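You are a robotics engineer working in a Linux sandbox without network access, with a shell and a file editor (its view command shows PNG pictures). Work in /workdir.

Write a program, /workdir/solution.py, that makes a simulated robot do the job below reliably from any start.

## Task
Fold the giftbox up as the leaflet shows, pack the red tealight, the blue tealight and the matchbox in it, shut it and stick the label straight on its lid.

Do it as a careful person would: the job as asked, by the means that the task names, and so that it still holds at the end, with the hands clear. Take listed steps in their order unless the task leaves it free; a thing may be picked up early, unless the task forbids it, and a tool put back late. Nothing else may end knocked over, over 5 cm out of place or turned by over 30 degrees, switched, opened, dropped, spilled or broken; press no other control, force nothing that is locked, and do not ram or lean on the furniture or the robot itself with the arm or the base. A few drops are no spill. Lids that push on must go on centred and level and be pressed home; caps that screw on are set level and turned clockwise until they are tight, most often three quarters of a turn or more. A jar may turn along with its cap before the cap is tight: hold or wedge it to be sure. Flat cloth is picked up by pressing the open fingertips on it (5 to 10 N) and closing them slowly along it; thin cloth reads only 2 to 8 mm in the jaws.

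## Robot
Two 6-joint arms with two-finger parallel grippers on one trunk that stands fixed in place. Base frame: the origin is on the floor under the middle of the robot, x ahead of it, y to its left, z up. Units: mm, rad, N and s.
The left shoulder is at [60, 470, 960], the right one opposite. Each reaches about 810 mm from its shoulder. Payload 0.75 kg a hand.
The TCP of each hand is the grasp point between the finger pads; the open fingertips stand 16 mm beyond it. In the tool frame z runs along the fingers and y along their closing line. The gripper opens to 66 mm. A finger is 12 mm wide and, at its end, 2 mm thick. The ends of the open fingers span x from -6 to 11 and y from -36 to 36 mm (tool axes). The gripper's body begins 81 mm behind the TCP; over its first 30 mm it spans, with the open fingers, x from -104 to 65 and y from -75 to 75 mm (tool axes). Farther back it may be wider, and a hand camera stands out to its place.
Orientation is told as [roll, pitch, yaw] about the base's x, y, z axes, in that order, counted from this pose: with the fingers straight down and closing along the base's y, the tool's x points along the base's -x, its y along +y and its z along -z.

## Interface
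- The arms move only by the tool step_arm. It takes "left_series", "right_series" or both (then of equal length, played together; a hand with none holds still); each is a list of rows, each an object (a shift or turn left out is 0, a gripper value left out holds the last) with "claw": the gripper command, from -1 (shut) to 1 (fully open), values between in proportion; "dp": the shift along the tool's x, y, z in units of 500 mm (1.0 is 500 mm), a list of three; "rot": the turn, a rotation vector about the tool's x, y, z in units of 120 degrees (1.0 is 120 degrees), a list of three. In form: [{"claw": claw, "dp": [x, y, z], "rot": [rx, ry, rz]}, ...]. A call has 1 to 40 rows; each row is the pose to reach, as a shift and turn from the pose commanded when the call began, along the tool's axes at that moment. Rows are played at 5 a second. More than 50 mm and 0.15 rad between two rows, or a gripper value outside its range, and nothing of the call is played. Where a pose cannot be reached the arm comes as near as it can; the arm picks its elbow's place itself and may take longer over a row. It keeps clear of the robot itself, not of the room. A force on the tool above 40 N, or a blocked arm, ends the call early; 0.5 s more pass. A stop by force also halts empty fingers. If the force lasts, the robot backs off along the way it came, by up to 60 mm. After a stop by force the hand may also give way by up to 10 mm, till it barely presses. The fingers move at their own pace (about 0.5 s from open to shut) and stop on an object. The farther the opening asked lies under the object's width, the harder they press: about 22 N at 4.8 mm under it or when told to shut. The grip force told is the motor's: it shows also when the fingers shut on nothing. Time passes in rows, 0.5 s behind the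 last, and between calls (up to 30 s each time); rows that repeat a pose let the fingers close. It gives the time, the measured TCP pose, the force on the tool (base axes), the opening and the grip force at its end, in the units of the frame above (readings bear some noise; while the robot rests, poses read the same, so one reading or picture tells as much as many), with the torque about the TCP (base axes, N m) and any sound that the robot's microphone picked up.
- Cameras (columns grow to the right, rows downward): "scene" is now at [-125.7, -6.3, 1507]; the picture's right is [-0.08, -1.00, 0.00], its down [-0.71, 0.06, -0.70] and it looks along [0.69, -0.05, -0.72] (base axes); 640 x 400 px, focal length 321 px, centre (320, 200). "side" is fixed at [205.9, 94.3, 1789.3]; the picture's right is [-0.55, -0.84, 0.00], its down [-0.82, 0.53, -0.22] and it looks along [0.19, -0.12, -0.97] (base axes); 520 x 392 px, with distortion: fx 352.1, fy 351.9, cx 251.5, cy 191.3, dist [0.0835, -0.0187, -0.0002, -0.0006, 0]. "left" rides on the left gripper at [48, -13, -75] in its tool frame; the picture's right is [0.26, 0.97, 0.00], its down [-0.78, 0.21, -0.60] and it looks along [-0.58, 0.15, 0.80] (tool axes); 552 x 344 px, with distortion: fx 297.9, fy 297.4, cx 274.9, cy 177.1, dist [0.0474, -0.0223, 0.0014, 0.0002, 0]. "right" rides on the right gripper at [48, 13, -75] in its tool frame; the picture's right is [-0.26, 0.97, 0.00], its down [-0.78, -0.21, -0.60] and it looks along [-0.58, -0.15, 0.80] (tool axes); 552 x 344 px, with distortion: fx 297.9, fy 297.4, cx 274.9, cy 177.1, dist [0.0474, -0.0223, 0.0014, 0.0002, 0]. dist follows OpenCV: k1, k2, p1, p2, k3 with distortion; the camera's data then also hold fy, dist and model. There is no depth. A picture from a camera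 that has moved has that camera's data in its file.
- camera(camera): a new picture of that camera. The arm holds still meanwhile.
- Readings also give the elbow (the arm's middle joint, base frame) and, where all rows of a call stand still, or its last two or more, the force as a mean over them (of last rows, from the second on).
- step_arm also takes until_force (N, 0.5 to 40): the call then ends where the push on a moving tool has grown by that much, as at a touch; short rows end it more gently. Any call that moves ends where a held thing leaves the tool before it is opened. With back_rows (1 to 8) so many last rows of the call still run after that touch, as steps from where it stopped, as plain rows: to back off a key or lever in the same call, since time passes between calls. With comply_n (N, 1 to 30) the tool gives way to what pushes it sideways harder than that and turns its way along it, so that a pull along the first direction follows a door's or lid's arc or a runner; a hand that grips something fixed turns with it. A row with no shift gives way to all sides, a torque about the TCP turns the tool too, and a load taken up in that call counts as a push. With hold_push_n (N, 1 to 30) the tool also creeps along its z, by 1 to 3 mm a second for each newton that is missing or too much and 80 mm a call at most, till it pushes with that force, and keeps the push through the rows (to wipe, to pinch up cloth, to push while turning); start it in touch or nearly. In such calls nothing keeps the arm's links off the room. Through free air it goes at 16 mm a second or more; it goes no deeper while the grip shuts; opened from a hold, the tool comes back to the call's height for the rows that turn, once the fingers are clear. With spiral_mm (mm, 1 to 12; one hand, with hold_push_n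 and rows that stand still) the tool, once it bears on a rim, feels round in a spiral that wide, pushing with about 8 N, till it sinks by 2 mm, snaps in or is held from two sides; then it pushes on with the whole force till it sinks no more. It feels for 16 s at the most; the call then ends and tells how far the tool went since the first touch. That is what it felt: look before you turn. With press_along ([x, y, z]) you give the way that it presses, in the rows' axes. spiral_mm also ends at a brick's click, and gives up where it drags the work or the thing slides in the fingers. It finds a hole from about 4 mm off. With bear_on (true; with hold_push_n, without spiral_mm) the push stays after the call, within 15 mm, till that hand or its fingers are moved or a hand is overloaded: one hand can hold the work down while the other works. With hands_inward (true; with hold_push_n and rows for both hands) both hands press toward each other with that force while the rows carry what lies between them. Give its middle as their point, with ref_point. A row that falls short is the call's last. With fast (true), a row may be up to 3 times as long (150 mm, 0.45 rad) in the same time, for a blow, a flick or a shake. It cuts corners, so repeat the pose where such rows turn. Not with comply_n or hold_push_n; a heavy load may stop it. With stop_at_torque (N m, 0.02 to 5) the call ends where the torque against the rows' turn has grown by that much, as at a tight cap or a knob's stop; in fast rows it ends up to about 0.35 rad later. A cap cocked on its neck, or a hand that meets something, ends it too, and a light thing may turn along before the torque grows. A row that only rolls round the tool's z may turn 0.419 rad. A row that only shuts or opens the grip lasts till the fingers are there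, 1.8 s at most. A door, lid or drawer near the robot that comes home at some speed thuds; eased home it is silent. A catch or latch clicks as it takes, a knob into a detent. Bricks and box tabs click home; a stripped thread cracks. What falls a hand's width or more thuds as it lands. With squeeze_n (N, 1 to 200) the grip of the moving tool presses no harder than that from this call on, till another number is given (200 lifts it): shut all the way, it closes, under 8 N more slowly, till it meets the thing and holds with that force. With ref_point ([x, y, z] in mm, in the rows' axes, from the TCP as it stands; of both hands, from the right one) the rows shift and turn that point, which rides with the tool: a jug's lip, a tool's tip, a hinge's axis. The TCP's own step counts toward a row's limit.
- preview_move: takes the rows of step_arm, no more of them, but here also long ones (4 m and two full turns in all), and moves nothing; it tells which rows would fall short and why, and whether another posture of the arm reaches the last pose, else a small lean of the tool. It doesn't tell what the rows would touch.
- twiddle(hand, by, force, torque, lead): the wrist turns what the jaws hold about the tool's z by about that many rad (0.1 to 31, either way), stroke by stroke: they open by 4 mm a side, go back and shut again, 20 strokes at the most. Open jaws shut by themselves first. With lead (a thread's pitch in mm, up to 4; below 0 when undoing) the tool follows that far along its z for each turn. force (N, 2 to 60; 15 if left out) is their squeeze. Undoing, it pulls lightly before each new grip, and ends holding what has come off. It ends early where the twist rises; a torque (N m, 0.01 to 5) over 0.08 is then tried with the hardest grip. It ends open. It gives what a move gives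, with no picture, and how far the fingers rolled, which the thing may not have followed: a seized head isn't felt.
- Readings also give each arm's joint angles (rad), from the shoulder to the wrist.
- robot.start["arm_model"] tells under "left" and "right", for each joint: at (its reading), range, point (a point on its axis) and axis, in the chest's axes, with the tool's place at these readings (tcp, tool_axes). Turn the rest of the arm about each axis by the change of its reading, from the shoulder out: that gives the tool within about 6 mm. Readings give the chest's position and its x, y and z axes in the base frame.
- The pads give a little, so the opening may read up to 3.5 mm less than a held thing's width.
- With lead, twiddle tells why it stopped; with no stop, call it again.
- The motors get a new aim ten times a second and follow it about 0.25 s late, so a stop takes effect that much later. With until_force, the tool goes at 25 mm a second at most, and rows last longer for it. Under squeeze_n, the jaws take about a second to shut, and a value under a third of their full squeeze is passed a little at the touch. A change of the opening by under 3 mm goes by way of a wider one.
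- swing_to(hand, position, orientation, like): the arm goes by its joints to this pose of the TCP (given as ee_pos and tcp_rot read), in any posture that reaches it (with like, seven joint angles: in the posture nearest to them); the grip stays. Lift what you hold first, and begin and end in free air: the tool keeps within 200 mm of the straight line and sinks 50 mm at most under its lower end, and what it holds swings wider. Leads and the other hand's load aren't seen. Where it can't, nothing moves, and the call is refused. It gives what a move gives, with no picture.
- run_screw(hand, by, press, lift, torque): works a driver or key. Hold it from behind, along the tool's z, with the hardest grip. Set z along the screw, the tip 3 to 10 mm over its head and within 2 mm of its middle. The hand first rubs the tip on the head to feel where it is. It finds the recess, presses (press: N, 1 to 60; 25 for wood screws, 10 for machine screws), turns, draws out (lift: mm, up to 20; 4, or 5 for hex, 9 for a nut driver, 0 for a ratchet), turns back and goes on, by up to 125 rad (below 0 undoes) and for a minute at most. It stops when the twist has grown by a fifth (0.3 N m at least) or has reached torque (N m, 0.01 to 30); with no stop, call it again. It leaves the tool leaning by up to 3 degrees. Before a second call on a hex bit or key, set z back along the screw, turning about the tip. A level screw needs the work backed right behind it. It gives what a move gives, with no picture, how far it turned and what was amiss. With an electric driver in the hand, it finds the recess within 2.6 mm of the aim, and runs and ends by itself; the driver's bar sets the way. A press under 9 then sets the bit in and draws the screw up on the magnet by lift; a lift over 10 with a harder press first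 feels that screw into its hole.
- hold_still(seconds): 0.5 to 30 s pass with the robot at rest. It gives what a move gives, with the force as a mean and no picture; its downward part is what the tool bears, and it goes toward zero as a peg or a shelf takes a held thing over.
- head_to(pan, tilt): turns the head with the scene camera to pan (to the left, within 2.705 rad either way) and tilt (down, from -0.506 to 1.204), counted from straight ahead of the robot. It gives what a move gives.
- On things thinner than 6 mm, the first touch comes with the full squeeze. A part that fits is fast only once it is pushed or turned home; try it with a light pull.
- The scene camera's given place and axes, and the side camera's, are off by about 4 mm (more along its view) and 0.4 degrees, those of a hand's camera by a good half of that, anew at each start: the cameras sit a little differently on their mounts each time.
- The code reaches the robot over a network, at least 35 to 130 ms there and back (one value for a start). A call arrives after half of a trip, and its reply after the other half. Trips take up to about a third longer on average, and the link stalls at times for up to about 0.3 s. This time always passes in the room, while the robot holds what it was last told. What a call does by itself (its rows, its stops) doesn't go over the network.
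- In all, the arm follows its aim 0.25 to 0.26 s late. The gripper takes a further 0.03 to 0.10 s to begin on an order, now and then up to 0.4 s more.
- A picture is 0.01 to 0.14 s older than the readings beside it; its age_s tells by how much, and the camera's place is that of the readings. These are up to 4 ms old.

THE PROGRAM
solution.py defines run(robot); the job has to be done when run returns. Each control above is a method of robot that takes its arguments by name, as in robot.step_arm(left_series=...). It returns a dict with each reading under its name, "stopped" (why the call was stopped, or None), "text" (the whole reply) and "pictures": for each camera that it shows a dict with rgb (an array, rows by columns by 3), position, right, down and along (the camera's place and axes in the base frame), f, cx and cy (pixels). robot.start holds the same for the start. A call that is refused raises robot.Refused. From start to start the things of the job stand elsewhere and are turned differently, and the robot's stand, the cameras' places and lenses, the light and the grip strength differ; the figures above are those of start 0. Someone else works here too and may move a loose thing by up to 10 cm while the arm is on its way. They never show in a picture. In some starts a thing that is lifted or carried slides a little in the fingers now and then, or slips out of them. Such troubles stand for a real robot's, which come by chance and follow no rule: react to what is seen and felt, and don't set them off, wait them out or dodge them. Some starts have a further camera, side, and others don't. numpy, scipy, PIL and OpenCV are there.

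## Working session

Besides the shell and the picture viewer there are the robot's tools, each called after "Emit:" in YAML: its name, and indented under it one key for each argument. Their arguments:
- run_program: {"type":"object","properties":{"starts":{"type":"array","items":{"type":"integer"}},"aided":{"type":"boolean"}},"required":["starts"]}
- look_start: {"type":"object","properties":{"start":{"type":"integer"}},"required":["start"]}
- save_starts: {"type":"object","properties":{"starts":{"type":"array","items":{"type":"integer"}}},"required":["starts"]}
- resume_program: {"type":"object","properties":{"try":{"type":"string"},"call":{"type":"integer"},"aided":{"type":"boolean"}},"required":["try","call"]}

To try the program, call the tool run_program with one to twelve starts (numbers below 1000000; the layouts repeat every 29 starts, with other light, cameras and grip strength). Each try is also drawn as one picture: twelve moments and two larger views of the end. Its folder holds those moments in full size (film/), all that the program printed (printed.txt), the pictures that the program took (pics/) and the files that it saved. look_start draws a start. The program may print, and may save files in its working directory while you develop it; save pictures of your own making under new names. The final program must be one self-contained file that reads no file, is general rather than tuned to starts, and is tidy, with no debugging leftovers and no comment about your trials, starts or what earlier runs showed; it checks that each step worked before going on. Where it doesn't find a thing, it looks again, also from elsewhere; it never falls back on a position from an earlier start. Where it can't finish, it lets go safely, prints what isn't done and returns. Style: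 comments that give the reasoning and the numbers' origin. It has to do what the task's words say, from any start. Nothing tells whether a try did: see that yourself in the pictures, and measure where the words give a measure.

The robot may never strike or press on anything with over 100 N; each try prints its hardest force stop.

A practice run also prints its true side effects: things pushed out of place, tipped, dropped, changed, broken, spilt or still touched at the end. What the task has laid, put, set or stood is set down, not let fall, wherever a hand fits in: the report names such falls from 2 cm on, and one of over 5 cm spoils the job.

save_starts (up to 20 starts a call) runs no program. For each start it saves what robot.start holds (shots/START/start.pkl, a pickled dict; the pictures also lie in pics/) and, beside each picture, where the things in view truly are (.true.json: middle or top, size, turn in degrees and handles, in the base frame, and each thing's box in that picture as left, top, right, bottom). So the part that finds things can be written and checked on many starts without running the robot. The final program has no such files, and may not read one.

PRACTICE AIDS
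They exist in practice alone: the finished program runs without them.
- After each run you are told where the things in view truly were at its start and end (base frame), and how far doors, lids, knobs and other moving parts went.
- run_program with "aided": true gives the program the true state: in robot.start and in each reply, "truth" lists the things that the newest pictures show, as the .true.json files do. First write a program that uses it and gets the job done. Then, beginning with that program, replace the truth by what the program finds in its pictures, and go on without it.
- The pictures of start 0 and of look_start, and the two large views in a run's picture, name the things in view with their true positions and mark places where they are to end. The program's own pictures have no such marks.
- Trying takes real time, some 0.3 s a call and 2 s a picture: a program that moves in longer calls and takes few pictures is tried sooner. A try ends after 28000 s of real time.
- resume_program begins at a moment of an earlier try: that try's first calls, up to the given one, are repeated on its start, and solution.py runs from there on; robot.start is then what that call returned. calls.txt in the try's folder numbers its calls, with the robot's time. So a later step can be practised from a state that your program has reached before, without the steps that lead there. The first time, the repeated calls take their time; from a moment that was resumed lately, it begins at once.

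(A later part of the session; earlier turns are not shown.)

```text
truly, at the start (base frame, mm): giftbox middle [332.0, -121.0, 749.0], turned -90.0 degrees; red tealight middle [548.0, 210.0, 759.0], turned 76.0 degrees; giftbox inside top [336.0, -121.0, 750.0], turned -90.0 degrees; blue tealight middle [297.0, 175.0, 759.0], turned -157.0 degrees; matchbox middle [544.0, 84.0, 756.0], turned 142.0 degrees; label middle [386.0, -426.0, 823.0], turned -90.0 degrees; giftbox right back ear middle [400.0, -253.0, 749.0], turned to 0.0 degrees (shut 90.0, open 0.0); giftbox right lid wing middle [471.0, -245.0, 749.0], turned to 0.0 degrees (shut 90.0, open 0.0); label feeder middle [438.0, -426.0, 785.0], turned -90.0 degrees; giftbox right wall top middle [332.0, -286.0, 749.0], turned to -0.0 degrees (shut 90.0, open 0.0); giftbox right outer wall middle [332.0, -260.0, 749.0], turned to 0.0 degrees (shut 90.0, open 0.0); giftbox right inner wall middle [332.0, -311.0, 749.0], turned to -0.0 degrees (shut 90.0, open 0.0); giftbox back wall middle [401.0, -121.0, 749.0], turned to -0.0 degrees (shut 90.0, open 0.0); giftbox right front ear middle [264.0, -254.0, 749.0], turned to -0.0 degrees (shut 90.0, open 0.0); giftbox lid middle [470.0, -121.0, 749.0], turned to -0.0 degrees (shut 90.0, open 0.0); green project board middle [397.0, -121.0, 744.0], turned -90.0 degrees
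truly, at the end (base frame, mm): giftbox middle [383.0, -74.0, 749.0], turned -90.0 degrees; red tealight middle [548.0, 210.0, 759.0], turned 76.0 degrees; giftbox inside top [387.0, -74.0, 750.0], turned -90.0 degrees; blue tealight middle [297.0, 176.0, 759.0], turned -157.0 degrees; matchbox middle [467.0, 232.0, 756.0], turned 142.0 degrees; label middle [387.0, -425.0, 823.0], turned -90.0 degrees; label feeder middle [439.0, -425.0, 785.0], turned -90.0 degrees; giftbox right inner wall middle [384.0, -265.0, 749.0], turned to -0.0 degrees (shut 90.0, open 0.0); giftbox right wall top middle [384.0, -239.0, 749.0], turned to -0.0 degrees (shut 90.0, open 0.0); giftbox right outer wall middle [384.0, -214.0, 749.0], turned to 0.0 degrees (shut 90.0, open 0.0); giftbox right front ear middle [316.0, -207.0, 749.0], turned to 0.0 degrees (shut 90.0, open 0.0); giftbox right back ear middle [452.0, -207.0, 749.0], turned to 0.7 degrees (shut 90.0, open 0.0); giftbox right lid wing middle [523.0, -198.0, 751.0], turned to 0.4 degrees (shut 90.0, open 0.0)
truly, parts that move: giftbox right back ear turns from 90 (shut) to 0 (open) degrees: 0 at the start, 0 to 0.7 on the way, 0.7 at the end; giftbox right lid wing turns from 90 (shut) to 0 (open) degrees: 0 at the start, 0 to 0.4 on the way, 0.4 at the end; giftbox right wall top turns from 90 (shut) to 0 (open) degrees: -0 at the start, -0 to -0 on the way, -0 at the end; giftbox right outer wall turns from 90 (shut) to 0 (open) degrees: 0 at the start, 0 to 0 on the way, 0 at the end; giftbox right inner wall turns from 90 (shut) to 0 (open) degrees: -0 at the start, -0 to -0 on the way, -0 at the end; giftbox back wall turns from 90 (shut) to 0 (open) degrees: -0 at the start, -0.1 to 0.2 on the way, -0 at the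 end; giftbox right front ear turns from 90 (shut) to 0 (open) degrees: -0 at the start, -0 to -0 on the way, 0 at the end; giftbox lid turns from 90 (shut) to 0 (open) degrees: -0 at the start, -0 to 1.9 on the way, 1.8 at the end
FAILED 191 Unfinished('the blank could not be laid out') ['lay_out:1960']
n 191 robot 393 cpu 70 real 778

start 8: the program ran to its end; ended at 437 s after 216 calls; force stops 0; side effects: none; picture: runs/097_start8/film.png
truly, at the start (base frame, mm): giftbox middle [389.0, -100.0, 749.0], turned -90.0 degrees; red tealight middle [297.0, 187.0, 759.0], turned -146.0 degrees; giftbox inside top [393.0, -100.0, 750.0], turned -90.0 degrees; blue tealight middle [607.0, 264.0, 759.0], turned 77.0 degrees; matchbox middle [491.0, 130.0, 756.0], turned 141.0 degrees; label middle [443.0, -405.0, 823.0], turned -90.0 degrees; giftbox right outer wall middle [389.0, -239.0, 749.0], turned to 0.0 degrees (shut 90.0, open 0.0); giftbox right front ear middle [321.0, -233.0, 749.0], turned to -0.0 degrees (shut 90.0, open 0.0); giftbox front wall middle [320.0, -100.0, 749.0], turned to 0.0 degrees (shut 90.0, open 0.0); giftbox right wall top middle [389.0, -265.0, 749.0], turned to -0.0 degrees (shut 90.0, open 0.0); giftbox right back ear middle [457.0, -233.0, 749.0], turned to 0.0 degrees (shut 90.0, open 0.0); giftbox back wall middle [459.0, -100.0, 749.0], turned to -0.0 degrees (shut 90.0, open 0.0); green project board middle [454.0, -100.0, 744.0], turned -90.0 degrees; giftbox right inner wall middle [389.0, -290.0, 749.0], turned to -0.0 degrees (shut 90.0, open 0.0); giftbox right lid wing middle [528.0, -224.0, 749.0], turned to 0.0 degrees (shut 90.0, open 0.0); giftbox lid middle [527.0, -100.0, 749.0], turned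 to -0.0 degrees (shut 90.0, open 0.0)
truly, at the end (base frame, mm): giftbox middle [395.0, -58.0, 749.0], turned -88.0 degrees; red tealight middle [302.0, 256.0, 759.0], turned -147.0 degrees; giftbox inside top [399.0, -58.0, 750.0], turned -88.0 degrees; blue tealight middle [607.0, 265.0, 759.0], turned 77.0 degrees; matchbox middle [495.0, 209.0, 756.0], turned 141.0 degrees; label middle [443.0, -404.0, 823.0], turned -90.0 degrees; label feeder middle [495.0, -404.0, 785.0], turned -90.0 degrees; giftbox right inner wall middle [403.0, -248.0, 749.0], turned to -0.0 degrees (shut 90.0, open 0.0); giftbox right wall top middle [402.0, -223.0, 749.0], turned to -0.0 degrees (shut 90.0, open 0.0); giftbox right front ear middle [333.0, -193.0, 749.0], turned to 0.0 degrees (shut 90.0, open 0.0); giftbox right outer wall middle [401.0, -197.0, 749.0], turned to 0.0 degrees (shut 90.0, open 0.0); giftbox right back ear middle [468.0, -188.0, 749.0], turned to 0.4 degrees (shut 90.0, open 0.0)
truly, parts that move: giftbox right outer wall turns from 90 (shut) to 0 (open) degrees: 0 at the start, 0 to 0.1 on the way, 0 at the end; giftbox right front ear turns from 90 (shut) to 0 (open) degrees: -0 at the start, -0 to -0 on the way, 0 at the end; giftbox front wall turns from 90 (shut) to 0 (open) degrees: 0 at the start, 0 to 0 on the way, -0 at the end; giftbox right wall top turns from 90 (shut) to 0 (open) degrees: -0 at the start, -0 to -0 on the way, -0 at the end; giftbox right back ear turns from 90 (shut) to 0 (open) degrees: 0 at the start, 0 to 0.4 on the way, 0.4 at the end; giftbox back wall turns from 90 (shut) to 0 (open) degrees: -0 at the start, -0 to 0.1 on the way, 0 at the end; giftbox right inner wall turns from 90 (shut) to 0 (open) degrees: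 -0 at the start, -0 to -0 on the way, -0 at the end; giftbox right lid wing turns from 90 (shut) to 0 (open) degrees: 0 at the start, 0 to 0.3 on the way, 0.3 at the end
FAILED 216 Unfinished('the blank could not be laid out') ['lay_out:1960']
n 216 robot 437 cpu 72 real 869

start 12: the program ran to its end; ended at 401 s after 198 calls; force stops 0; side effects: none; picture: runs/097_start12/film.png
truly, at the start (base frame, mm): giftbox middle [390.0, 16.0, 749.0], turned -90.0 degrees; red tealight middle [286.0, 314.0, 759.0], turned 52.0 degrees; giftbox inside top [394.0, 16.0, 750.0], turned -90.0 degrees; blue tealight middle [598.0, 227.0, 759.0], turned -91.0 degrees; matchbox middle [449.0, 394.0, 756.0], turned -60.0 degrees; label middle [444.0, -288.0, 823.0], turned -90.0 degrees; giftbox right front ear middle [323.0, -116.0, 749.0], turned to -0.0 degrees (shut 90.0, open 0.0); giftbox right outer wall middle [390.0, -123.0, 749.0], turned to 0.0 degrees (shut 90.0, open 0.0); giftbox right wall top middle [390.0, -149.0, 749.0], turned to -0.0 degrees (shut 90.0, open 0.0); giftbox front wall middle [321.0, 16.0, 749.0], turned to 0.0 degrees (shut 90.0, open 0.0); giftbox right inner wall middle [390.0, -174.0, 749.0], turned to -0.0 degrees (shut 90.0, open 0.0); giftbox left inner wall middle [390.0, 207.0, 749.0], turned to -0.0 degrees (shut 90.0, open 0.0); giftbox right back ear middle [458.0, -116.0, 749.0], turned to 0.0 degrees (shut 90.0, open 0.0); giftbox left wall top middle [390.0, 182.0, 749.0], turned to -0.0 degrees (shut 90.0, open 0.0); giftbox back wall middle [460.0, 17.0, 749.0], turned to -0.0 degrees (shut 90.0, open 0.0); green project board middle [455.0, 17.0, 744.0], turned -90.0 degrees
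truly, at the end (base frame, mm): giftbox middle [389.0, 58.0, 749.0], turned -87.0 degrees; red tealight middle [286.0, 315.0, 759.0], turned 52.0 degrees; giftbox inside top [393.0, 58.0, 750.0], turned -87.0 degrees; blue tealight middle [597.0, 325.0, 759.0], turned -92.0 degrees; matchbox middle [449.0, 394.0, 756.0], turned -60.0 degrees; label middle [445.0, -288.0, 823.0], turned -90.0 degrees; label feeder middle [497.0, -288.0, 785.0], turned -90.0 degrees; giftbox left inner wall middle [380.0, 248.0, 749.0], turned to -0.0 degrees (shut 90.0, open 0.0); giftbox left wall top middle [381.0, 223.0, 749.0], turned to -0.0 degrees (shut 90.0, open 0.0); giftbox left outer wall middle [383.0, 197.0, 749.0], turned to 0.0 degrees (shut 90.0, open 0.0); giftbox left front ear middle [315.0, 187.0, 749.0], turned to -0.0 degrees (shut 90.0, open 0.0); giftbox left back ear middle [450.0, 194.0, 749.0], turned to 0.1 degrees (shut 90.0, open 0.0)
truly, parts that move: giftbox right front ear turns from 90 (shut) to 0 (open) degrees: -0 at the start, -0 to -0 on the way, -0 at the end; giftbox right outer wall turns from 90 (shut) to 0 (open) degrees: 0 at the start, 0 to 0.1 on the way, 0.1 at the end; giftbox right wall top turns from 90 (shut) to 0 (open) degrees: -0 at the start, -0 to -0 on the way, -0 at the end; giftbox front wall turns from 90 (shut) to 0 (open) degrees: 0 at the start, 0 to 0 on the way, -0 at the end; giftbox right inner wall turns from 90 (shut) to 0 (open) degrees: -0 at the start, -0 to -0 on the way, -0 at the end; giftbox left inner wall turns from 90 (shut) to 0 (open) degrees: -0 at the start, -0 to -0 on the way, -0 at the end; giftbox right back ear turns from 90 (shut) to 0 (open) degrees: 0 at the start, 0 to 0.3 on the way, 0.3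 at the end; giftbox left wall top turns from 90 (shut) to 0 (open) degrees: -0 at the start, -0 to -0 on the way, -0 at the end
FAILED 198 Unfinished('the blank could not be laid out') ['lay_out:1960']
n 198 robot 401 cpu 75 real 814

start 1: the program ran to its end; ended at 399 s after 188 calls; force stops 0; side effects: none; picture: runs/097_start1/film.png
truly, at the start (base frame, mm): giftbox middle [323.0, 53.0, 749.0], turned -96.0 degrees; red tealight middle [361.0, 357.0, 759.0], turned -160.0 degrees; giftbox inside top [327.0, 53.0, 750.0], turned -96.0 degrees; blue tealight middle [469.0, 260.0, 759.0], turned -169.0 degrees; matchbox middle [556.0, 298.0, 756.0], turned 178.0 degrees; label middle [396.0, -327.0, 823.0], turned -90.0 degrees; giftbox right outer wall middle [309.0, -86.0, 749.0], turned to 0.0 degrees (shut 90.0, open 0.0); giftbox right front ear middle [243.0, -72.0, 749.0], turned to -0.0 degrees (shut 90.0, open 0.0); giftbox left inner wall middle [341.0, 243.0, 749.0], turned to -0.0 degrees (shut 90.0, open 0.0); giftbox front wall middle [254.0, 60.0, 749.0], turned to 0.0 degrees (shut 90.0, open 0.0); giftbox right wall top middle [307.0, -111.0, 749.0], turned to -0.0 degrees (shut 90.0, open 0.0); giftbox left wall top middle [339.0, 218.0, 749.0], turned to -0.0 degrees (shut 90.0, open 0.0); giftbox right back ear middle [377.0, -86.0, 749.0], turned to 0.0 degrees (shut 90.0, open 0.0); giftbox left outer wall middle [336.0, 192.0, 749.0], turned to 0.0 degrees (shut 90.0, open 0.0); giftbox right inner wall middle [304.0, -136.0, 749.0], turned to -0.0 degrees (shut 90.0, open 0.0); giftbox left back ear middle [403.0, 179.0, 749.0], turned to 0.0 degrees (shut 90.0, open 0.0)
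truly, at the end (base frame, mm): giftbox middle [362.0, 38.0, 749.0], turned -91.0 degrees; red tealight middle [362.0, 357.0, 759.0], turned -160.0 degrees; giftbox inside top [366.0, 38.0, 750.0], turned -91.0 degrees; blue tealight middle [449.0, 331.0, 759.0], turned -168.0 degrees; matchbox middle [557.0, 298.0, 756.0], turned 178.0 degrees; label middle [397.0, -327.0, 823.0], turned -90.0 degrees; label feeder middle [449.0, -327.0, 785.0], turned -90.0 degrees; giftbox left inner wall middle [365.0, 228.0, 749.0], turned to -0.0 degrees (shut 90.0, open 0.0); giftbox left wall top middle [364.0, 203.0, 749.0], turned to -0.0 degrees (shut 90.0, open 0.0); giftbox left outer wall middle [364.0, 177.0, 749.0], turned to 0.0 degrees (shut 90.0, open 0.0); giftbox left front ear middle [296.0, 172.0, 749.0], turned to 0.1 degrees (shut 90.0, open 0.0); giftbox left back ear middle [432.0, 170.0, 749.0], turned to 0.4 degrees (shut 90.0, open 0.0); giftbox right inner wall middle [359.0, -153.0, 749.0], turned to -0.0 degrees (shut 90.0, open 0.0)
truly, parts that move: giftbox right outer wall turns from 90 (shut) to 0 (open) degrees: 0 at the start, 0 to 0.1 on the way, 0 at the end; giftbox right front ear turns from 90 (shut) to 0 (open) degrees: -0 at the start, -0 to -0 on the way, 0 at the end; giftbox left inner wall turns from 90 (shut) to 0 (open) degrees: -0 at the start, -0 to -0 on the way, -0 at the end; giftbox front wall turns from 90 (shut) to 0 (open) degrees: 0 at the start, 0 to 0 on the way, 0 at the end; giftbox right wall top turns from 90 (shut) to 0 (open) degrees: -0 at the start, -0 to -0 on the way, -0 at the end; giftbox left wall top turns from 90 (shut) to 0 (open) degrees: -0 at the start, -0 to -0 on the way, -0 at the end; giftbox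 right back ear turns from 90 (shut) to 0 (open) degrees: 0 at the start, 0 to 0.4 on the way, 0.4 at the end; giftbox left outer wall turns from 90 (shut) to 0 (open) degrees: 0 at the start, 0 to 0.1 on the way, 0 at the end
FAILED 188 Unfinished('the blank could not be laid out') ['lay_out:1960']
n 188 robot 399 cpu 71 real 771

start 18: the program ran to its end; ended at 449 s after 233 calls; force stops 0; side effects: none; picture: runs/097_start18/film.png
truly, at the start (base frame, mm): giftbox middle [389.0, -50.0, 749.0], turned -90.0 degrees; red tealight middle [645.0, 223.0, 756.0], turned -77.0 degrees; giftbox inside top [393.0, -50.0, 750.0], turned -90.0 degrees; blue tealight middle [434.0, 254.0, 759.0], turned 139.0 degrees; matchbox middle [467.0, 169.0, 756.0], turned 80.0 degrees; label middle [443.0, -355.0, 823.0], turned -90.0 degrees; giftbox left front ear middle [321.0, 83.0, 749.0], turned to -0.0 degrees (shut 90.0, open 0.0); giftbox left inner wall middle [389.0, 140.0, 749.0], turned to -0.0 degrees (shut 90.0, open 0.0); giftbox left wall top middle [389.0, 115.0, 749.0], turned to -0.0 degrees (shut 90.0, open 0.0); giftbox left outer wall middle [389.0, 89.0, 749.0], turned to 0.0 degrees (shut 90.0, open 0.0); giftbox right front ear middle [321.0, -183.0, 749.0], turned to -0.0 degrees (shut 90.0, open 0.0); giftbox left back ear middle [457.0, 83.0, 749.0], turned to 0.0 degrees (shut 90.0, open 0.0); giftbox right outer wall middle [389.0, -189.0, 749.0], turned to 0.0 degrees (shut 90.0, open 0.0); giftbox right wall top middle [389.0, -215.0, 749.0], turned to -0.0 degrees (shut 90.0, open 0.0); giftbox front wall middle [320.0, -50.0, 749.0], turned to 0.0 degrees (shut 90.0, open 0.0); giftbox right inner wall middle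 [389.0, -240.0, 749.0], turned to -0.0 degrees (shut 90.0, open 0.0)
truly, at the end (base frame, mm): giftbox middle [394.0, -12.0, 749.0], turned -88.0 degrees; red tealight middle [588.0, 256.0, 759.0], turned -79.0 degrees; giftbox inside top [398.0, -11.0, 750.0], turned -88.0 degrees; blue tealight middle [440.0, 304.0, 759.0], turned 139.0 degrees; matchbox middle [351.0, 305.0, 756.0], turned 80.0 degrees; label middle [443.0, -354.0, 823.0], turned -90.0 degrees; label feeder middle [495.0, -354.0, 785.0], turned -90.0 degrees; giftbox right inner wall middle [402.0, -202.0, 749.0], turned to -0.0 degrees (shut 90.0, open 0.0); giftbox left inner wall middle [385.0, 179.0, 749.0], turned to -0.0 degrees (shut 90.0, open 0.0); giftbox right wall top middle [401.0, -177.0, 749.0], turned to -0.0 degrees (shut 90.0, open 0.0); giftbox left wall top middle [387.0, 154.0, 749.0], turned to -0.0 degrees (shut 90.0, open 0.0)
truly, parts that move: giftbox left front ear turns from 90 (shut) to 0 (open) degrees: -0 at the start, -0 to -0 on the way, -0 at the end; giftbox left inner wall turns from 90 (shut) to 0 (open) degrees: -0 at the start, -0 to -0 on the way, -0 at the end; giftbox left wall top turns from 90 (shut) to 0 (open) degrees: -0 at the start, -0 to -0 on the way, -0 at the end; giftbox left outer wall turns from 90 (shut) to 0 (open) degrees: 0 at the start, 0 to 0 on the way, 0 at the end; giftbox right front ear turns from 90 (shut) to 0 (open) degrees: -0 at the start, -0 to -0 on the way, -0 at the end; giftbox left back ear turns from 90 (shut) to 0 (open) degrees: 0 at the start, 0 to 0.2 on the way, 0.1 at the end; giftbox right outer wall turns from 90 (shut) to 0 (open) degrees: 0 at the start, 0 to 0.1 on the way, 0.1 at the end; giftbox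 right wall top turns from 90 (shut) to 0 (open) degrees: -0 at the start, -0 to -0 on the way, -0 at the end
59 MISHAP set_aside stopped in row 4 (left hand): the held thing left the tool; the commanded pose is now the measured one t96 l e[0. 0. 0.] F[ 0 -1  0] o46.8 | 
FAILED 233 Unfinished('the blank could not be laid out') ['lay_out:1960']
n 233 robot 449 cpu 77 real 838

start 28: the program ran to its end; ended at 425 s after 223 calls; force stops 0; side effects: none; picture: runs/097_start28/film.png
truly, at the start (base frame, mm): giftbox middle [289.0, 0.0, 749.0], turned -90.0 degrees; red tealight middle [455.0, 377.0, 759.0], turned 54.0 degrees; giftbox inside top [293.0, 0.0, 750.0], turned -90.0 degrees; blue tealight middle [539.0, 277.0, 757.0], turned -92.0 degrees; matchbox middle [388.0, 208.0, 756.0], turned 27.0 degrees; label middle [343.0, -305.0, 823.0], turned -90.0 degrees; giftbox right outer wall middle [289.0, -139.0, 749.0], turned to 0.0 degrees (shut 90.0, open 0.0); giftbox front wall middle [220.0, 0.0, 749.0], turned to 0.0 degrees (shut 90.0, open 0.0); giftbox back wall middle [359.0, 0.0, 749.0], turned to -0.0 degrees (shut 90.0, open 0.0); giftbox right front ear middle [221.0, -133.0, 749.0], turned to -0.0 degrees (shut 90.0, open 0.0); giftbox right back ear middle [357.0, -133.0, 749.0], turned to 0.0 degrees (shut 90.0, open 0.0); green project board middle [354.0, 0.0, 744.0], turned -90.0 degrees; giftbox right wall top middle [289.0, -165.0, 749.0], turned to -0.0 degrees (shut 90.0, open 0.0); giftbox left inner wall middle [289.0, 190.0, 749.0], turned to -0.0 degrees (shut 90.0, open 0.0); giftbox left wall top middle [289.0, 165.0, 749.0], turned to -0.0 degrees (shut 90.0, open 0.0); giftbox left outer wall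 middle [289.0, 139.0, 749.0], turned to 0.0 degrees (shut 90.0, open 0.0)
truly, at the end (base frame, mm): giftbox middle [367.0, 44.0, 749.0], turned -91.0 degrees; red tealight middle [456.0, 377.0, 759.0], turned 54.0 degrees; giftbox inside top [371.0, 44.0, 750.0], turned -91.0 degrees; blue tealight middle [511.0, 302.0, 759.0], turned -92.0 degrees; matchbox middle [368.0, 352.0, 756.0], turned 27.0 degrees; label middle [344.0, -305.0, 823.0], turned -90.0 degrees; label feeder middle [396.0, -305.0, 785.0], turned -90.0 degrees; giftbox left inner wall middle [372.0, 234.0, 749.0], turned to -0.0 degrees (shut 90.0, open 0.0); giftbox left wall top middle [371.0, 209.0, 749.0], turned to -0.0 degrees (shut 90.0, open 0.0); giftbox left outer wall middle [371.0, 183.0, 749.0], turned to 0.0 degrees (shut 90.0, open 0.0); giftbox left front ear middle [303.0, 178.0, 749.0], turned to 0.0 degrees (shut 90.0, open 0.0); giftbox left back ear middle [438.0, 175.0, 749.0], turned to 0.4 degrees (shut 90.0, open 0.0); giftbox right inner wall middle [362.0, -147.0, 749.0], turned to -0.0 degrees (shut 90.0, open 0.0)
truly, parts that move: giftbox right outer wall turns from 90 (shut) to 0 (open) degrees: 0 at the start, 0 to 0.1 on the way, 0 at the end; giftbox front wall turns from 90 (shut) to 0 (open) degrees: 0 at the start, 0 to 0 on the way, 0 at the end; giftbox back wall turns from 90 (shut) to 0 (open) degrees: -0 at the start, -0.2 to 0.2 on the way, 0.1 at the end; giftbox right front ear turns from 90 (shut) to 0 (open) degrees: -0 at the start, -0 to -0 on the way, 0 at the end; giftbox right back ear turns from 90 (shut) to 0 (open) degrees: 0 at the start, 0 to 0.6 on the way, 0.6 at the end; giftbox right wall top turns from 90 (shut) to 0 (open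) degrees: -0 at the start, -0 to -0 on the way, -0 at the end; giftbox left inner wall turns from 90 (shut) to 0 (open) degrees: -0 at the start, -0 to -0 on the way, -0 at the end; giftbox left wall top turns from 90 (shut) to 0 (open) degrees: -0 at the start, -0 to -0 on the way, -0 at the end
FAILED 223 Unfinished('the blank could not be laid out') ['lay_out:1960']
n 223 robot 425 cpu 73 real 879
```

```bash
cd /workdir/runs; grep -v "cal \|look: t[0-9]* | $" 097_start10/log.txt | sed 's/ r e\[[^]]*\]/ r/; s/ l e\[[^]]*\]/ l/' | cut -c1-170 | tail -n +8 | awk 'NR<6 || NR>14' | head -150
```

```text
81 offset [ 6.   3.9 -0.3] t158 r F[2 5 0] o65.8 | 
81 laid out [ 1. -8.  0.] 1.6934589312567987 t158 r F[2 5 0] o65.8 | 
86 look: t168 l F[-2 -5  0] o66.0 | 
94 under t189 l F[-9 -5 10] o66.3 | Lout 2
95 lifted t190 l F[-2  0 -3] o37.8 | Lin 8, Lout 18, Ltop 9
139 pinched t286 l F[ 0 -1 -1] o0.7 | Lin 18, Ltop 60
148 tilted t315 l F[-2 -4  0] o0.7 | b 62, box off [-0.1 26.  -1. ] t62
161 look: t340 l F[-2 -4  0] o66.0 | Lin 8, Lout 5, Ltop 34, b 30, box off [-1.9  3.1  0. ] t0
161 ok break_wall -1 [30] t340 l F[-2 -4  0] o66.0 | 
169 front held t380 l F[-7 -7  7] o34.5 | Lfear -35, Lout 2, Rfear -35, box off [0.1 2.  0. ] t0, f 151
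176 look: t393 l F[-1 -5  0] o66.1 | Lfear -18, Rfear -18, box off [0.1 2.  0. ] t0, f 90
176 ok raise_front -1 [90] t393 l F[-1 -5  0] o66.1 | 
190 under t420 l F[-1 -1 -1] o0.1 | 
192 back held t452 l F[-1 -1  8] o0.1 | Lbear -28, Rbear -28, b 152
199 look: t470 l F[-2 -3  0] o66.1 | Rbear -13, box off [-2.1 -1.9  1. ] t0
199 ok raise_back -1 [92] t470 l F[-2 -3  0] o66.1 | 
215 ear held t516 l F[0 0 2] o0.1 | Lbear 134, Lwing 12, b 72, box off [ 1.2  2.9 -2. ] t0, f 87
222 look: t532 l F[-2 -2  1] o66.0 | Lbear 79, b 78, box off [ 1.2  2.9 -1. ] t0
222 ok fold_ear -1 [79] t532 l F[-2 -2  1] o66.0 | 
230 ear held t561 l F[-4 -2  1] o0.0 | Lfear 160, Lout 0, box off [ 4.3  9.9 -5. ] t0, f 77
237 look: t573 l F[-2 -4  0] o66.3 | Lfear 95, box off [ 4.3  9.9 -5. ] t0, f 74
237 FAR t573 l F[-2 -4  0] o66.3 | box off [ 4.3  9.9 -5. ] t0
237 ok fold_ear -1 [95] t573 l F[-1 -4  0] o66.3 | 
243 look: t580 r F[ 2 -3  0] o66.0 | 
253 ear held t616 r F[0 0 2] o0.0 | Rbear 140, b 81
260 look: t632 r F[ 3 -5  0] o65.9 | Rbear 83, b 80
260 ok fold_ear 1 [83] t632 r F[ 3 -5  0] o65.9 | 
267 ear held t660 r F[ 4 -2  1] o0.0 | Rfear 150, f 83
274 look: t672 r F[ 2 -3  0] o65.8 | Rfear 89, f 77
274 ok fold_ear 1 [89] t672 r F[ 2 -3  0] o65.8 | 
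281 under t686 r F[ 8 -5  7] o65.8 | 
282 lifted t688 r F[ 2  0 -4] o38.1 | Rin 10, Rout 15, Rtop 10
284 creased t700 r F[2 0 2] o20.4 | Rin 20, Rout 2, Rtop 57
290 look: t712 r F[ 1 -3  0] o66.2 | Rin 7, Rtop 30
290 ok crease_flap 1 [30, 7] t712 r F[ 1 -3  0] o66.2 | 
294 upright t721 r F[ 3 -2  2] o24.5 | Rin 17, Rout 9, Rtop 58
296 pinched t724 r F[0 2 0] o0.7 | Rout 4, Rtop 64
298 raised t732 r F[ 5 -2 -2] o0.7 | Rbear 85, Rin 7, Rout 73, Rtop 26
304 look: t742 r F[ 3 -3  0] o65.8 | Rtop 33
304 ok raise_outer 1 [40] t742 r F[ 3 -3  0] o65.8 | 
321 look: t780 r F[ 2 -4  0] o65.8 | Rbear 83, Rout 40, b 91, f 91
324 pushed t786 r F[ 3 -2  2] o56.1 | Rbear 89, Rin 17, Rout 87, Rtop 75
325 straddled t788 r F[ 7 -4  2] o37.2 | Rin 15, Rout 90, Rtop 77
326 down t794 r F[ 2 -2 -1] o12.8 | Rin 65, Rtop 98
327 squeezed t797 r F[ 3 -2  0] o12.3 | Rin 72, Rtop 92
328 seated t799 r F[-4  1  2] o11.2 | Rin 79, Rtop 88
337 look: t810 r F[ 2 -4 -1] o65.9 | Rin 42, Rout 89, Rtop 57
337 RETRY lock_side 1 [51, 57, 42] t810 r F[ 2 -4 -1] o65.9 | 
356 look: t849 r F[ 2 -4  0] o65.8 | Rbear 87, Rout 51
361 pushed t857 r F[ 4 -3  2] o55.9 | Rbear 89, Rin 47, Rout 64, Rtop 67
362 straddled t858 r F[ 6 -3  2] o37.5 | Rin 42, Rout 90, Rtop 57
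363 down t864 r F[ 5 -3  1] o9.3 | Rin 96, Rtop 77
364 squeezed t868 r F[-1  0  1] o5.8 | Rin 106, Rtop 75
   TEXT 365 heard: click
365 seated t870 r F[-2 -1  2] o5.9 | Rin 90, Rtop 90
374 look: t881 r F[ 2 -3  0] o65.6 | f 89
374 ok lock_side 1 [90, 89, 90] t881 r F[ 2 -3  0] o65.6 | 
382 look: t890 l F[-2 -4  0] o66.1 | 
389 upright t906 l F[-4 -2  2] o24.4 | Lin 16, Lout 9, Ltop 59
391 pinched t909 l F[-4 -3  2] o0.6 | Lin 18, Lout 5, Ltop 64
393 raised t918 l F[-5 -2 -2] o0.6 | Lin 7, Lout 71, Ltop 28
399 look: t928 l F[-2 -5 -1] o66.1 | Ltop 33, b 83, box off [-2.   0.9  1. ] t0
399 ok raise_outer -1 [39] t928 l F[-2 -5 -1] o66.1 | 
414 look: t963 l F[-2 -4  0] o65.9 | Lout 38, Lwing 15, b 86, f 92
418 pushed t971 l F[-3 -4  2] o56.1 | Lin 17, Lout 87, Ltop 76
419 straddled t972 l F[-5 -4  1] o36.6 | Lout 91, Ltop 79
420 down t978 l F[-3 -5  1] o8.6 | Lbear 90, Lfear 91, Lin 100, Ltop 74
421 squeezed t982 l F[-5 -5  3] o5.7 | Lfear 90, Lin 108
   TEXT 422 heard: click
422 seated t984 l F[-4 -5  5] o5.8 | Lin 90, Ltop 91
431 look: t995 l F[-2 -4  0] o65.5 | 
431 ok lock_side -1 [90, 90, 90] t995 l F[-2 -4  0] o65.5 | 
439 look: t1005 r F[ 2 -5  0] o65.8 | 
441 glance: t1005 r F[ 2 -5  0] o65.8 | 
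448 gripped matchbox free 20 t1014 l F[-1 -3  1] o34.1 | 
451 load matchbox [3.  0.8 1.6] tilt 0 t1023 l F[0 0 2] o34.1 | 
452 over t1024 l F[0 0 1] o34.1 | 
454 down t1027 l F[-5 -2  1] o34.1 | 
460 glance: t1031 l F[-1  0 -3] o66.1 | 
467 gripped red tealight free 20 t1042 l F[1 1 4] o53.2 | 
470 load red tealight [-2.4  0.7  0.8] tilt 0 t1048 l F[ 1 -1  2] o53.2 | 
471 over t1049 l F[-6 -4  1] o53.2 | 
473 down t1052 l F[ 0 -1  4] o53.2 | 
479 glance: t1057 l F[ 1 -1 -4] o66.1 | 
489 gripped blue tealight free 20 t1070 l F[-1 -2  1] o54.0 | 
492 load blue tealight [-0.5  0.7  0.4] tilt 13 t1078 l F[1 0 1] o53.6 | 
495 over t1081 l F[ 9  4 -2] o53.6 | 
497 down t1084 l F[-2 -2  2] o53.6 | 
506 look: t1096 l F[-3 -5 -2] o65.2 | box off [ 2.1 -1.9  1. ] t0
515 wing held t1129 r F[ 1 -1  1] o0.1 | Rwing 172, box off [0.9 2.  0. ] t0, lid -4
522 look: t1142 r F[ 2 -3 -1] o65.8 | Rwing 103, b 90, box off [0.9 2.  0. ] t0, lid -2
522 ok fold_wing 1 [103] t1142 r F[ 2 -3 -1] o65.8 | 
528 look: t1155 l F[-3 -5 -2] o65.9 | 
536 pinched t1166 l F[-3 -3  0] o0.8 | 
537 turned t1171 l F[2 0 3] o0.8 | lid 0, tuck 68
538 opened t1173 l F[2 0 5] o50.9 | lid 7, tuck 51
540 tuck held t1189 l F[-4 -2  7] o50.7 | lid 1, tuck 116
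547 look: t1202 l F[-3 -5 -2] o66.1 | b 87, tuck 69
547 ok fold_tuck -1 [69] t1202 l F[-3 -5 -2] o66.1 | 
551 wing held t1227 l F[-3 -2  1] o0.0 | Lwing 169, box off [ 0.9  2.  -1. ] t0, lid -3
558 look: t1239 l F[-2 -5 -2] o66.1 | Lwing 102, b 91, box off [ 0.9  2.  -1. ] t0
558 ok fold_wing -1 [102] t1239 l F[-2 -5 -2] o66.1 | 
564 glance: t1247 l F[8 8 1] o62.5 | lid 43
565 tuck bent t1253 l F[5 1 2] o24.1 | lid 51, tuck 101
566 tuck in t1258 l F[ 2 -1  8] o26.2 | lid 74, tuck 103
567 let go t1263 l F[-5 -4  1] o52.2 | f 89, lid 78, tuck 99
568 down t1264 l F[2 2 4] o52.6 | lid 88, tuck 91
569 pressed t1266 l F[0 2 3] o52.7 | lid 91, tuck 88
575 look: t1277 l F[-2 -5 -1] o66.1 | 
575 ok shut -1 [91] t1277 l F[-2 -5 -1] o66.1 | 
581 look: t1290 r F[ 2 -3  0] o66.0 | 
586 look: t1298 l F[-2 -5 -1] o66.1 | 
592 before t1309 r F[ 0 -2  3] o20.6 | 
594 pinched t1313 r F[ 1 -3  5] o0.0 | 
595 rolled t1317 r F[ 2  5 -4] o0.0 | 
596 up t1320 r F[ 0  2 -3] o0.0 | 
599 hover t1327 r F[ 4 -1  3] o0.0 | 
602 label [14.9  1.8 74. ] yaw 1.0 tilt 34 size [75.0, 62.0, 0.0] t1327 r F[ 4 -1  3] o0.0 | 
603 landed t1330 r F[-2  0  2] o0.0 | 
604 laid t1331 r F[ 4 -2  3] o0.0 | 
605 held t1335 l F[-5 -3 12] o37.7 | 
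606 opened t1337 r F[-3  1 -4] o6.1 | 
607 slid t1339 r F[-3  2 -3] o6.1 | 
608 out t1341 r F[-3  2 -4] o6.1 | 
617 rubbed t1358 l F[ 6  5 -1] o0.0 | box off [1.9 1.1 0. ] t0
624 look: t1375 r F[ 2 -4  0] o66.0 | box off [1.9 1.1 0. ] t0
```

```bash
cd /workdir/runs; for d in 097_*; do echo -n "$d: "; grep " cal " $d/log.txt | awk '{printf "%s ", $6}' | cut -c1-90; done; grep -h -B3 -A6 MISHAP 097_start18/log.txt | cut -c1-200; grep -h "SLID\|load" 097_*/log.txt | cut -c1-80
```

```text
097_start0: 0.96 0.95 0.91 0.91 0.92 0.93 0.94 0.93 0.97 0.99 0.97 0.95 0.96 0.96 0.96 0.96 
097_start1: 0.99 0.96 0.87 0.85 0.87 0.88 0.88 0.88 1.00 0.96 0.89 0.91 0.93 0.93 0.94 0.94 
097_start10: 1.01 0.98 0.98 0.97 0.96 0.96 0.97 0.96 1.01 0.99 0.99 0.98 0.96 0.97 0.97 0.96 
097_start12: 1.01 1.00 0.98 0.98 0.96 0.96 0.96 0.96 1.00 0.98 0.98 0.97 0.97 0.97 0.97 0.96 
097_start14: 0.99 0.99 0.98 0.95 0.94 0.94 0.93 0.93 0.98 0.98 0.95 0.96 0.96 0.96 0.96 0.97 
097_start16: 1.00 0.98 0.96 0.95 0.95 0.94 0.93 0.94 1.00 0.98 0.95 0.96 0.96 0.95 0.96 0.96 
097_start18: 0.98 0.97 0.96 0.98 0.97 0.96 0.96 0.96 1.00 0.99 0.98 0.98 0.97 0.96 0.97 0.96 
097_start25: 1.00 0.99 0.98 0.98 0.97 0.97 0.97 0.97 1.01 0.99 0.98 0.97 0.97 0.97 0.97 0.96 
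097_start28: 0.99 0.99 0.99 0.99 0.97 0.97 0.97 0.97 0.95 1.00 0.99 0.98 0.97 0.97 0.97 0.96 
097_start5: 1.00 0.98 0.98 0.97 0.96 0.97 0.96 0.96 1.01 0.98 0.99 0.98 0.97 0.97 0.97 0.97 
097_start6: 1.01 0.98 0.98 0.97 0.97 0.97 0.96 0.96 0.99 0.97 0.98 0.97 0.96 0.96 0.97 0.96 
097_start8: 1.00 0.98 0.97 0.97 0.95 0.96 0.96 0.96 1.01 0.99 0.98 0.92 0.93 0.94 0.95 0.96 
49 offset [-5.1  7.3  0.2] t81 r e[ 0.2 -0.9  0.4] F[1 4 0] o65.8 | 
57 gripped red tealight free 17 t93 l e[ 0.9 -0.5 -0.3] F[-4 -8  1] o53.0 | 
   STOP 59 stopped in row 4 (left hand): the held thing left the tool; the commanded pose is now the measured one
59 MISHAP set_aside stopped in row 4 (left hand): the held thing left the tool; the commanded pose is now the measured one t96 l e[0. 0. 0.] F[ 0 -1  0] o46.8 | 
71 gripped blue tealight free 20 t108 l e[-0.3 -0.6 -1.1] F[ 2  4 -3] o53.2 | 
74 load blue tealight [ 0.4  0.2 -2. ] tilt 0 t110 l e[-0.2  1.5  0. ] F[ 2  4 -4] o53.2 | 
76 over t112 l e[ 0.3 -0.6 -0.1] F[-1 -1 -1] o53.2 | 
78 down t114 l e[1.3 1.4 0.3] F[ 0 -1  1] o53.2 | 
80 parked blue tealight [432. 312.] [14.6] 9 t117 l e[0.4 0.8 1.8] F[ 1 -2 -2] o60.6 | 
89 gripped matchbox free 10 t128 l e[-0.2 -0.1 -0.8] F[-3 -4  1] o34.2 | 
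62 load red tealight [-0.3 -1.2  0.2] tilt 0 t95 l e[ 2.1 -0.6 -3.7] F[ -3 -10  
83 load blue tealight [ 0.9  0.  -0.2] tilt 0 t131 l e[-0.9 -0.1  1.5] F[-1 -3 -
61 load blue tealight [-0.6 -2.   0.2] tilt 0 t99 l e[-0.4 -0.3 -0.6] F[ 3  3 -3
451 load matchbox [3.  0.8 1.6] tilt 0 t1023 l e[0.  0.7 1.4] F[0 0 2] o34.1 | 
470 load red tealight [-2.4  0.7  0.8] tilt 0 t1048 l e[-0.8 -0.1  0.7] F[ 1 -1 
492 load blue tealight [-0.5  0.7  0.4] tilt 13 t1078 l e[-0.7 -0.8 -0.4] F[1 0 
61 load blue tealight [ 2.6 -0.5 -2.8] tilt 1 t96 l e[-1.5  0.3 -1.5] F[ 2  6 -3
61 load matchbox [-1.2 -2.2 -1.3] tilt 1 t94 l e[-0.8 -2.3 -1.3] F[ 1  3 -2] o34
62 load matchbox [-2.1  0.2 -2.8] tilt 1 t100 l e[ 1.6 -0.5 -1.8] F[ 1  5 -1] o3
74 load blue tealight [ 0.4  0.2 -2. ] tilt 0 t110 l e[-0.2  1.5  0. ] F[ 2  4 -
92 load matchbox [-1.4 -0.3 -2.3] tilt 0 t132 l e[-1.5 -1.5 -2.3] F[0 0 2] o34.2
63 load matchbox [-2.3 -0.9 -2. ] tilt 1 t99 l e[-1.3  0.6  1.3] F[ 3  5 -3] o34
64 load blue tealight [0.5 0.7 0.4] tilt 14 t99 l e[-0.5  0.6 -1.8] F[ 3  4 -2] 
82 load matchbox [ 1.   1.3 -1.4] tilt 0 t118 l e[0.7 0.6 0.3] F[ 2  3 -4] o33.9
63 load blue tealight [-3.6 -0.   1.5] tilt 1 t98 l e[ 0.6  0.3 -0.3] F[ 2  6 -2
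61 load matchbox [ 0.4 -1.2 -1.5] tilt 1 t96 l e[-0.5  0.6  0.5] F[ 1  4 -2] o34
59 load red tealight [ 0.4  1.8 -1.5] tilt 0 t98 l e[0.1 0.3 0.5] F[ 3  3 -2] o5
77 load matchbox [-0.2  0.1  0.5] tilt 0 t121 l e[-1.5  1.7 -1.5] F[ 4  6 -2] o3
```

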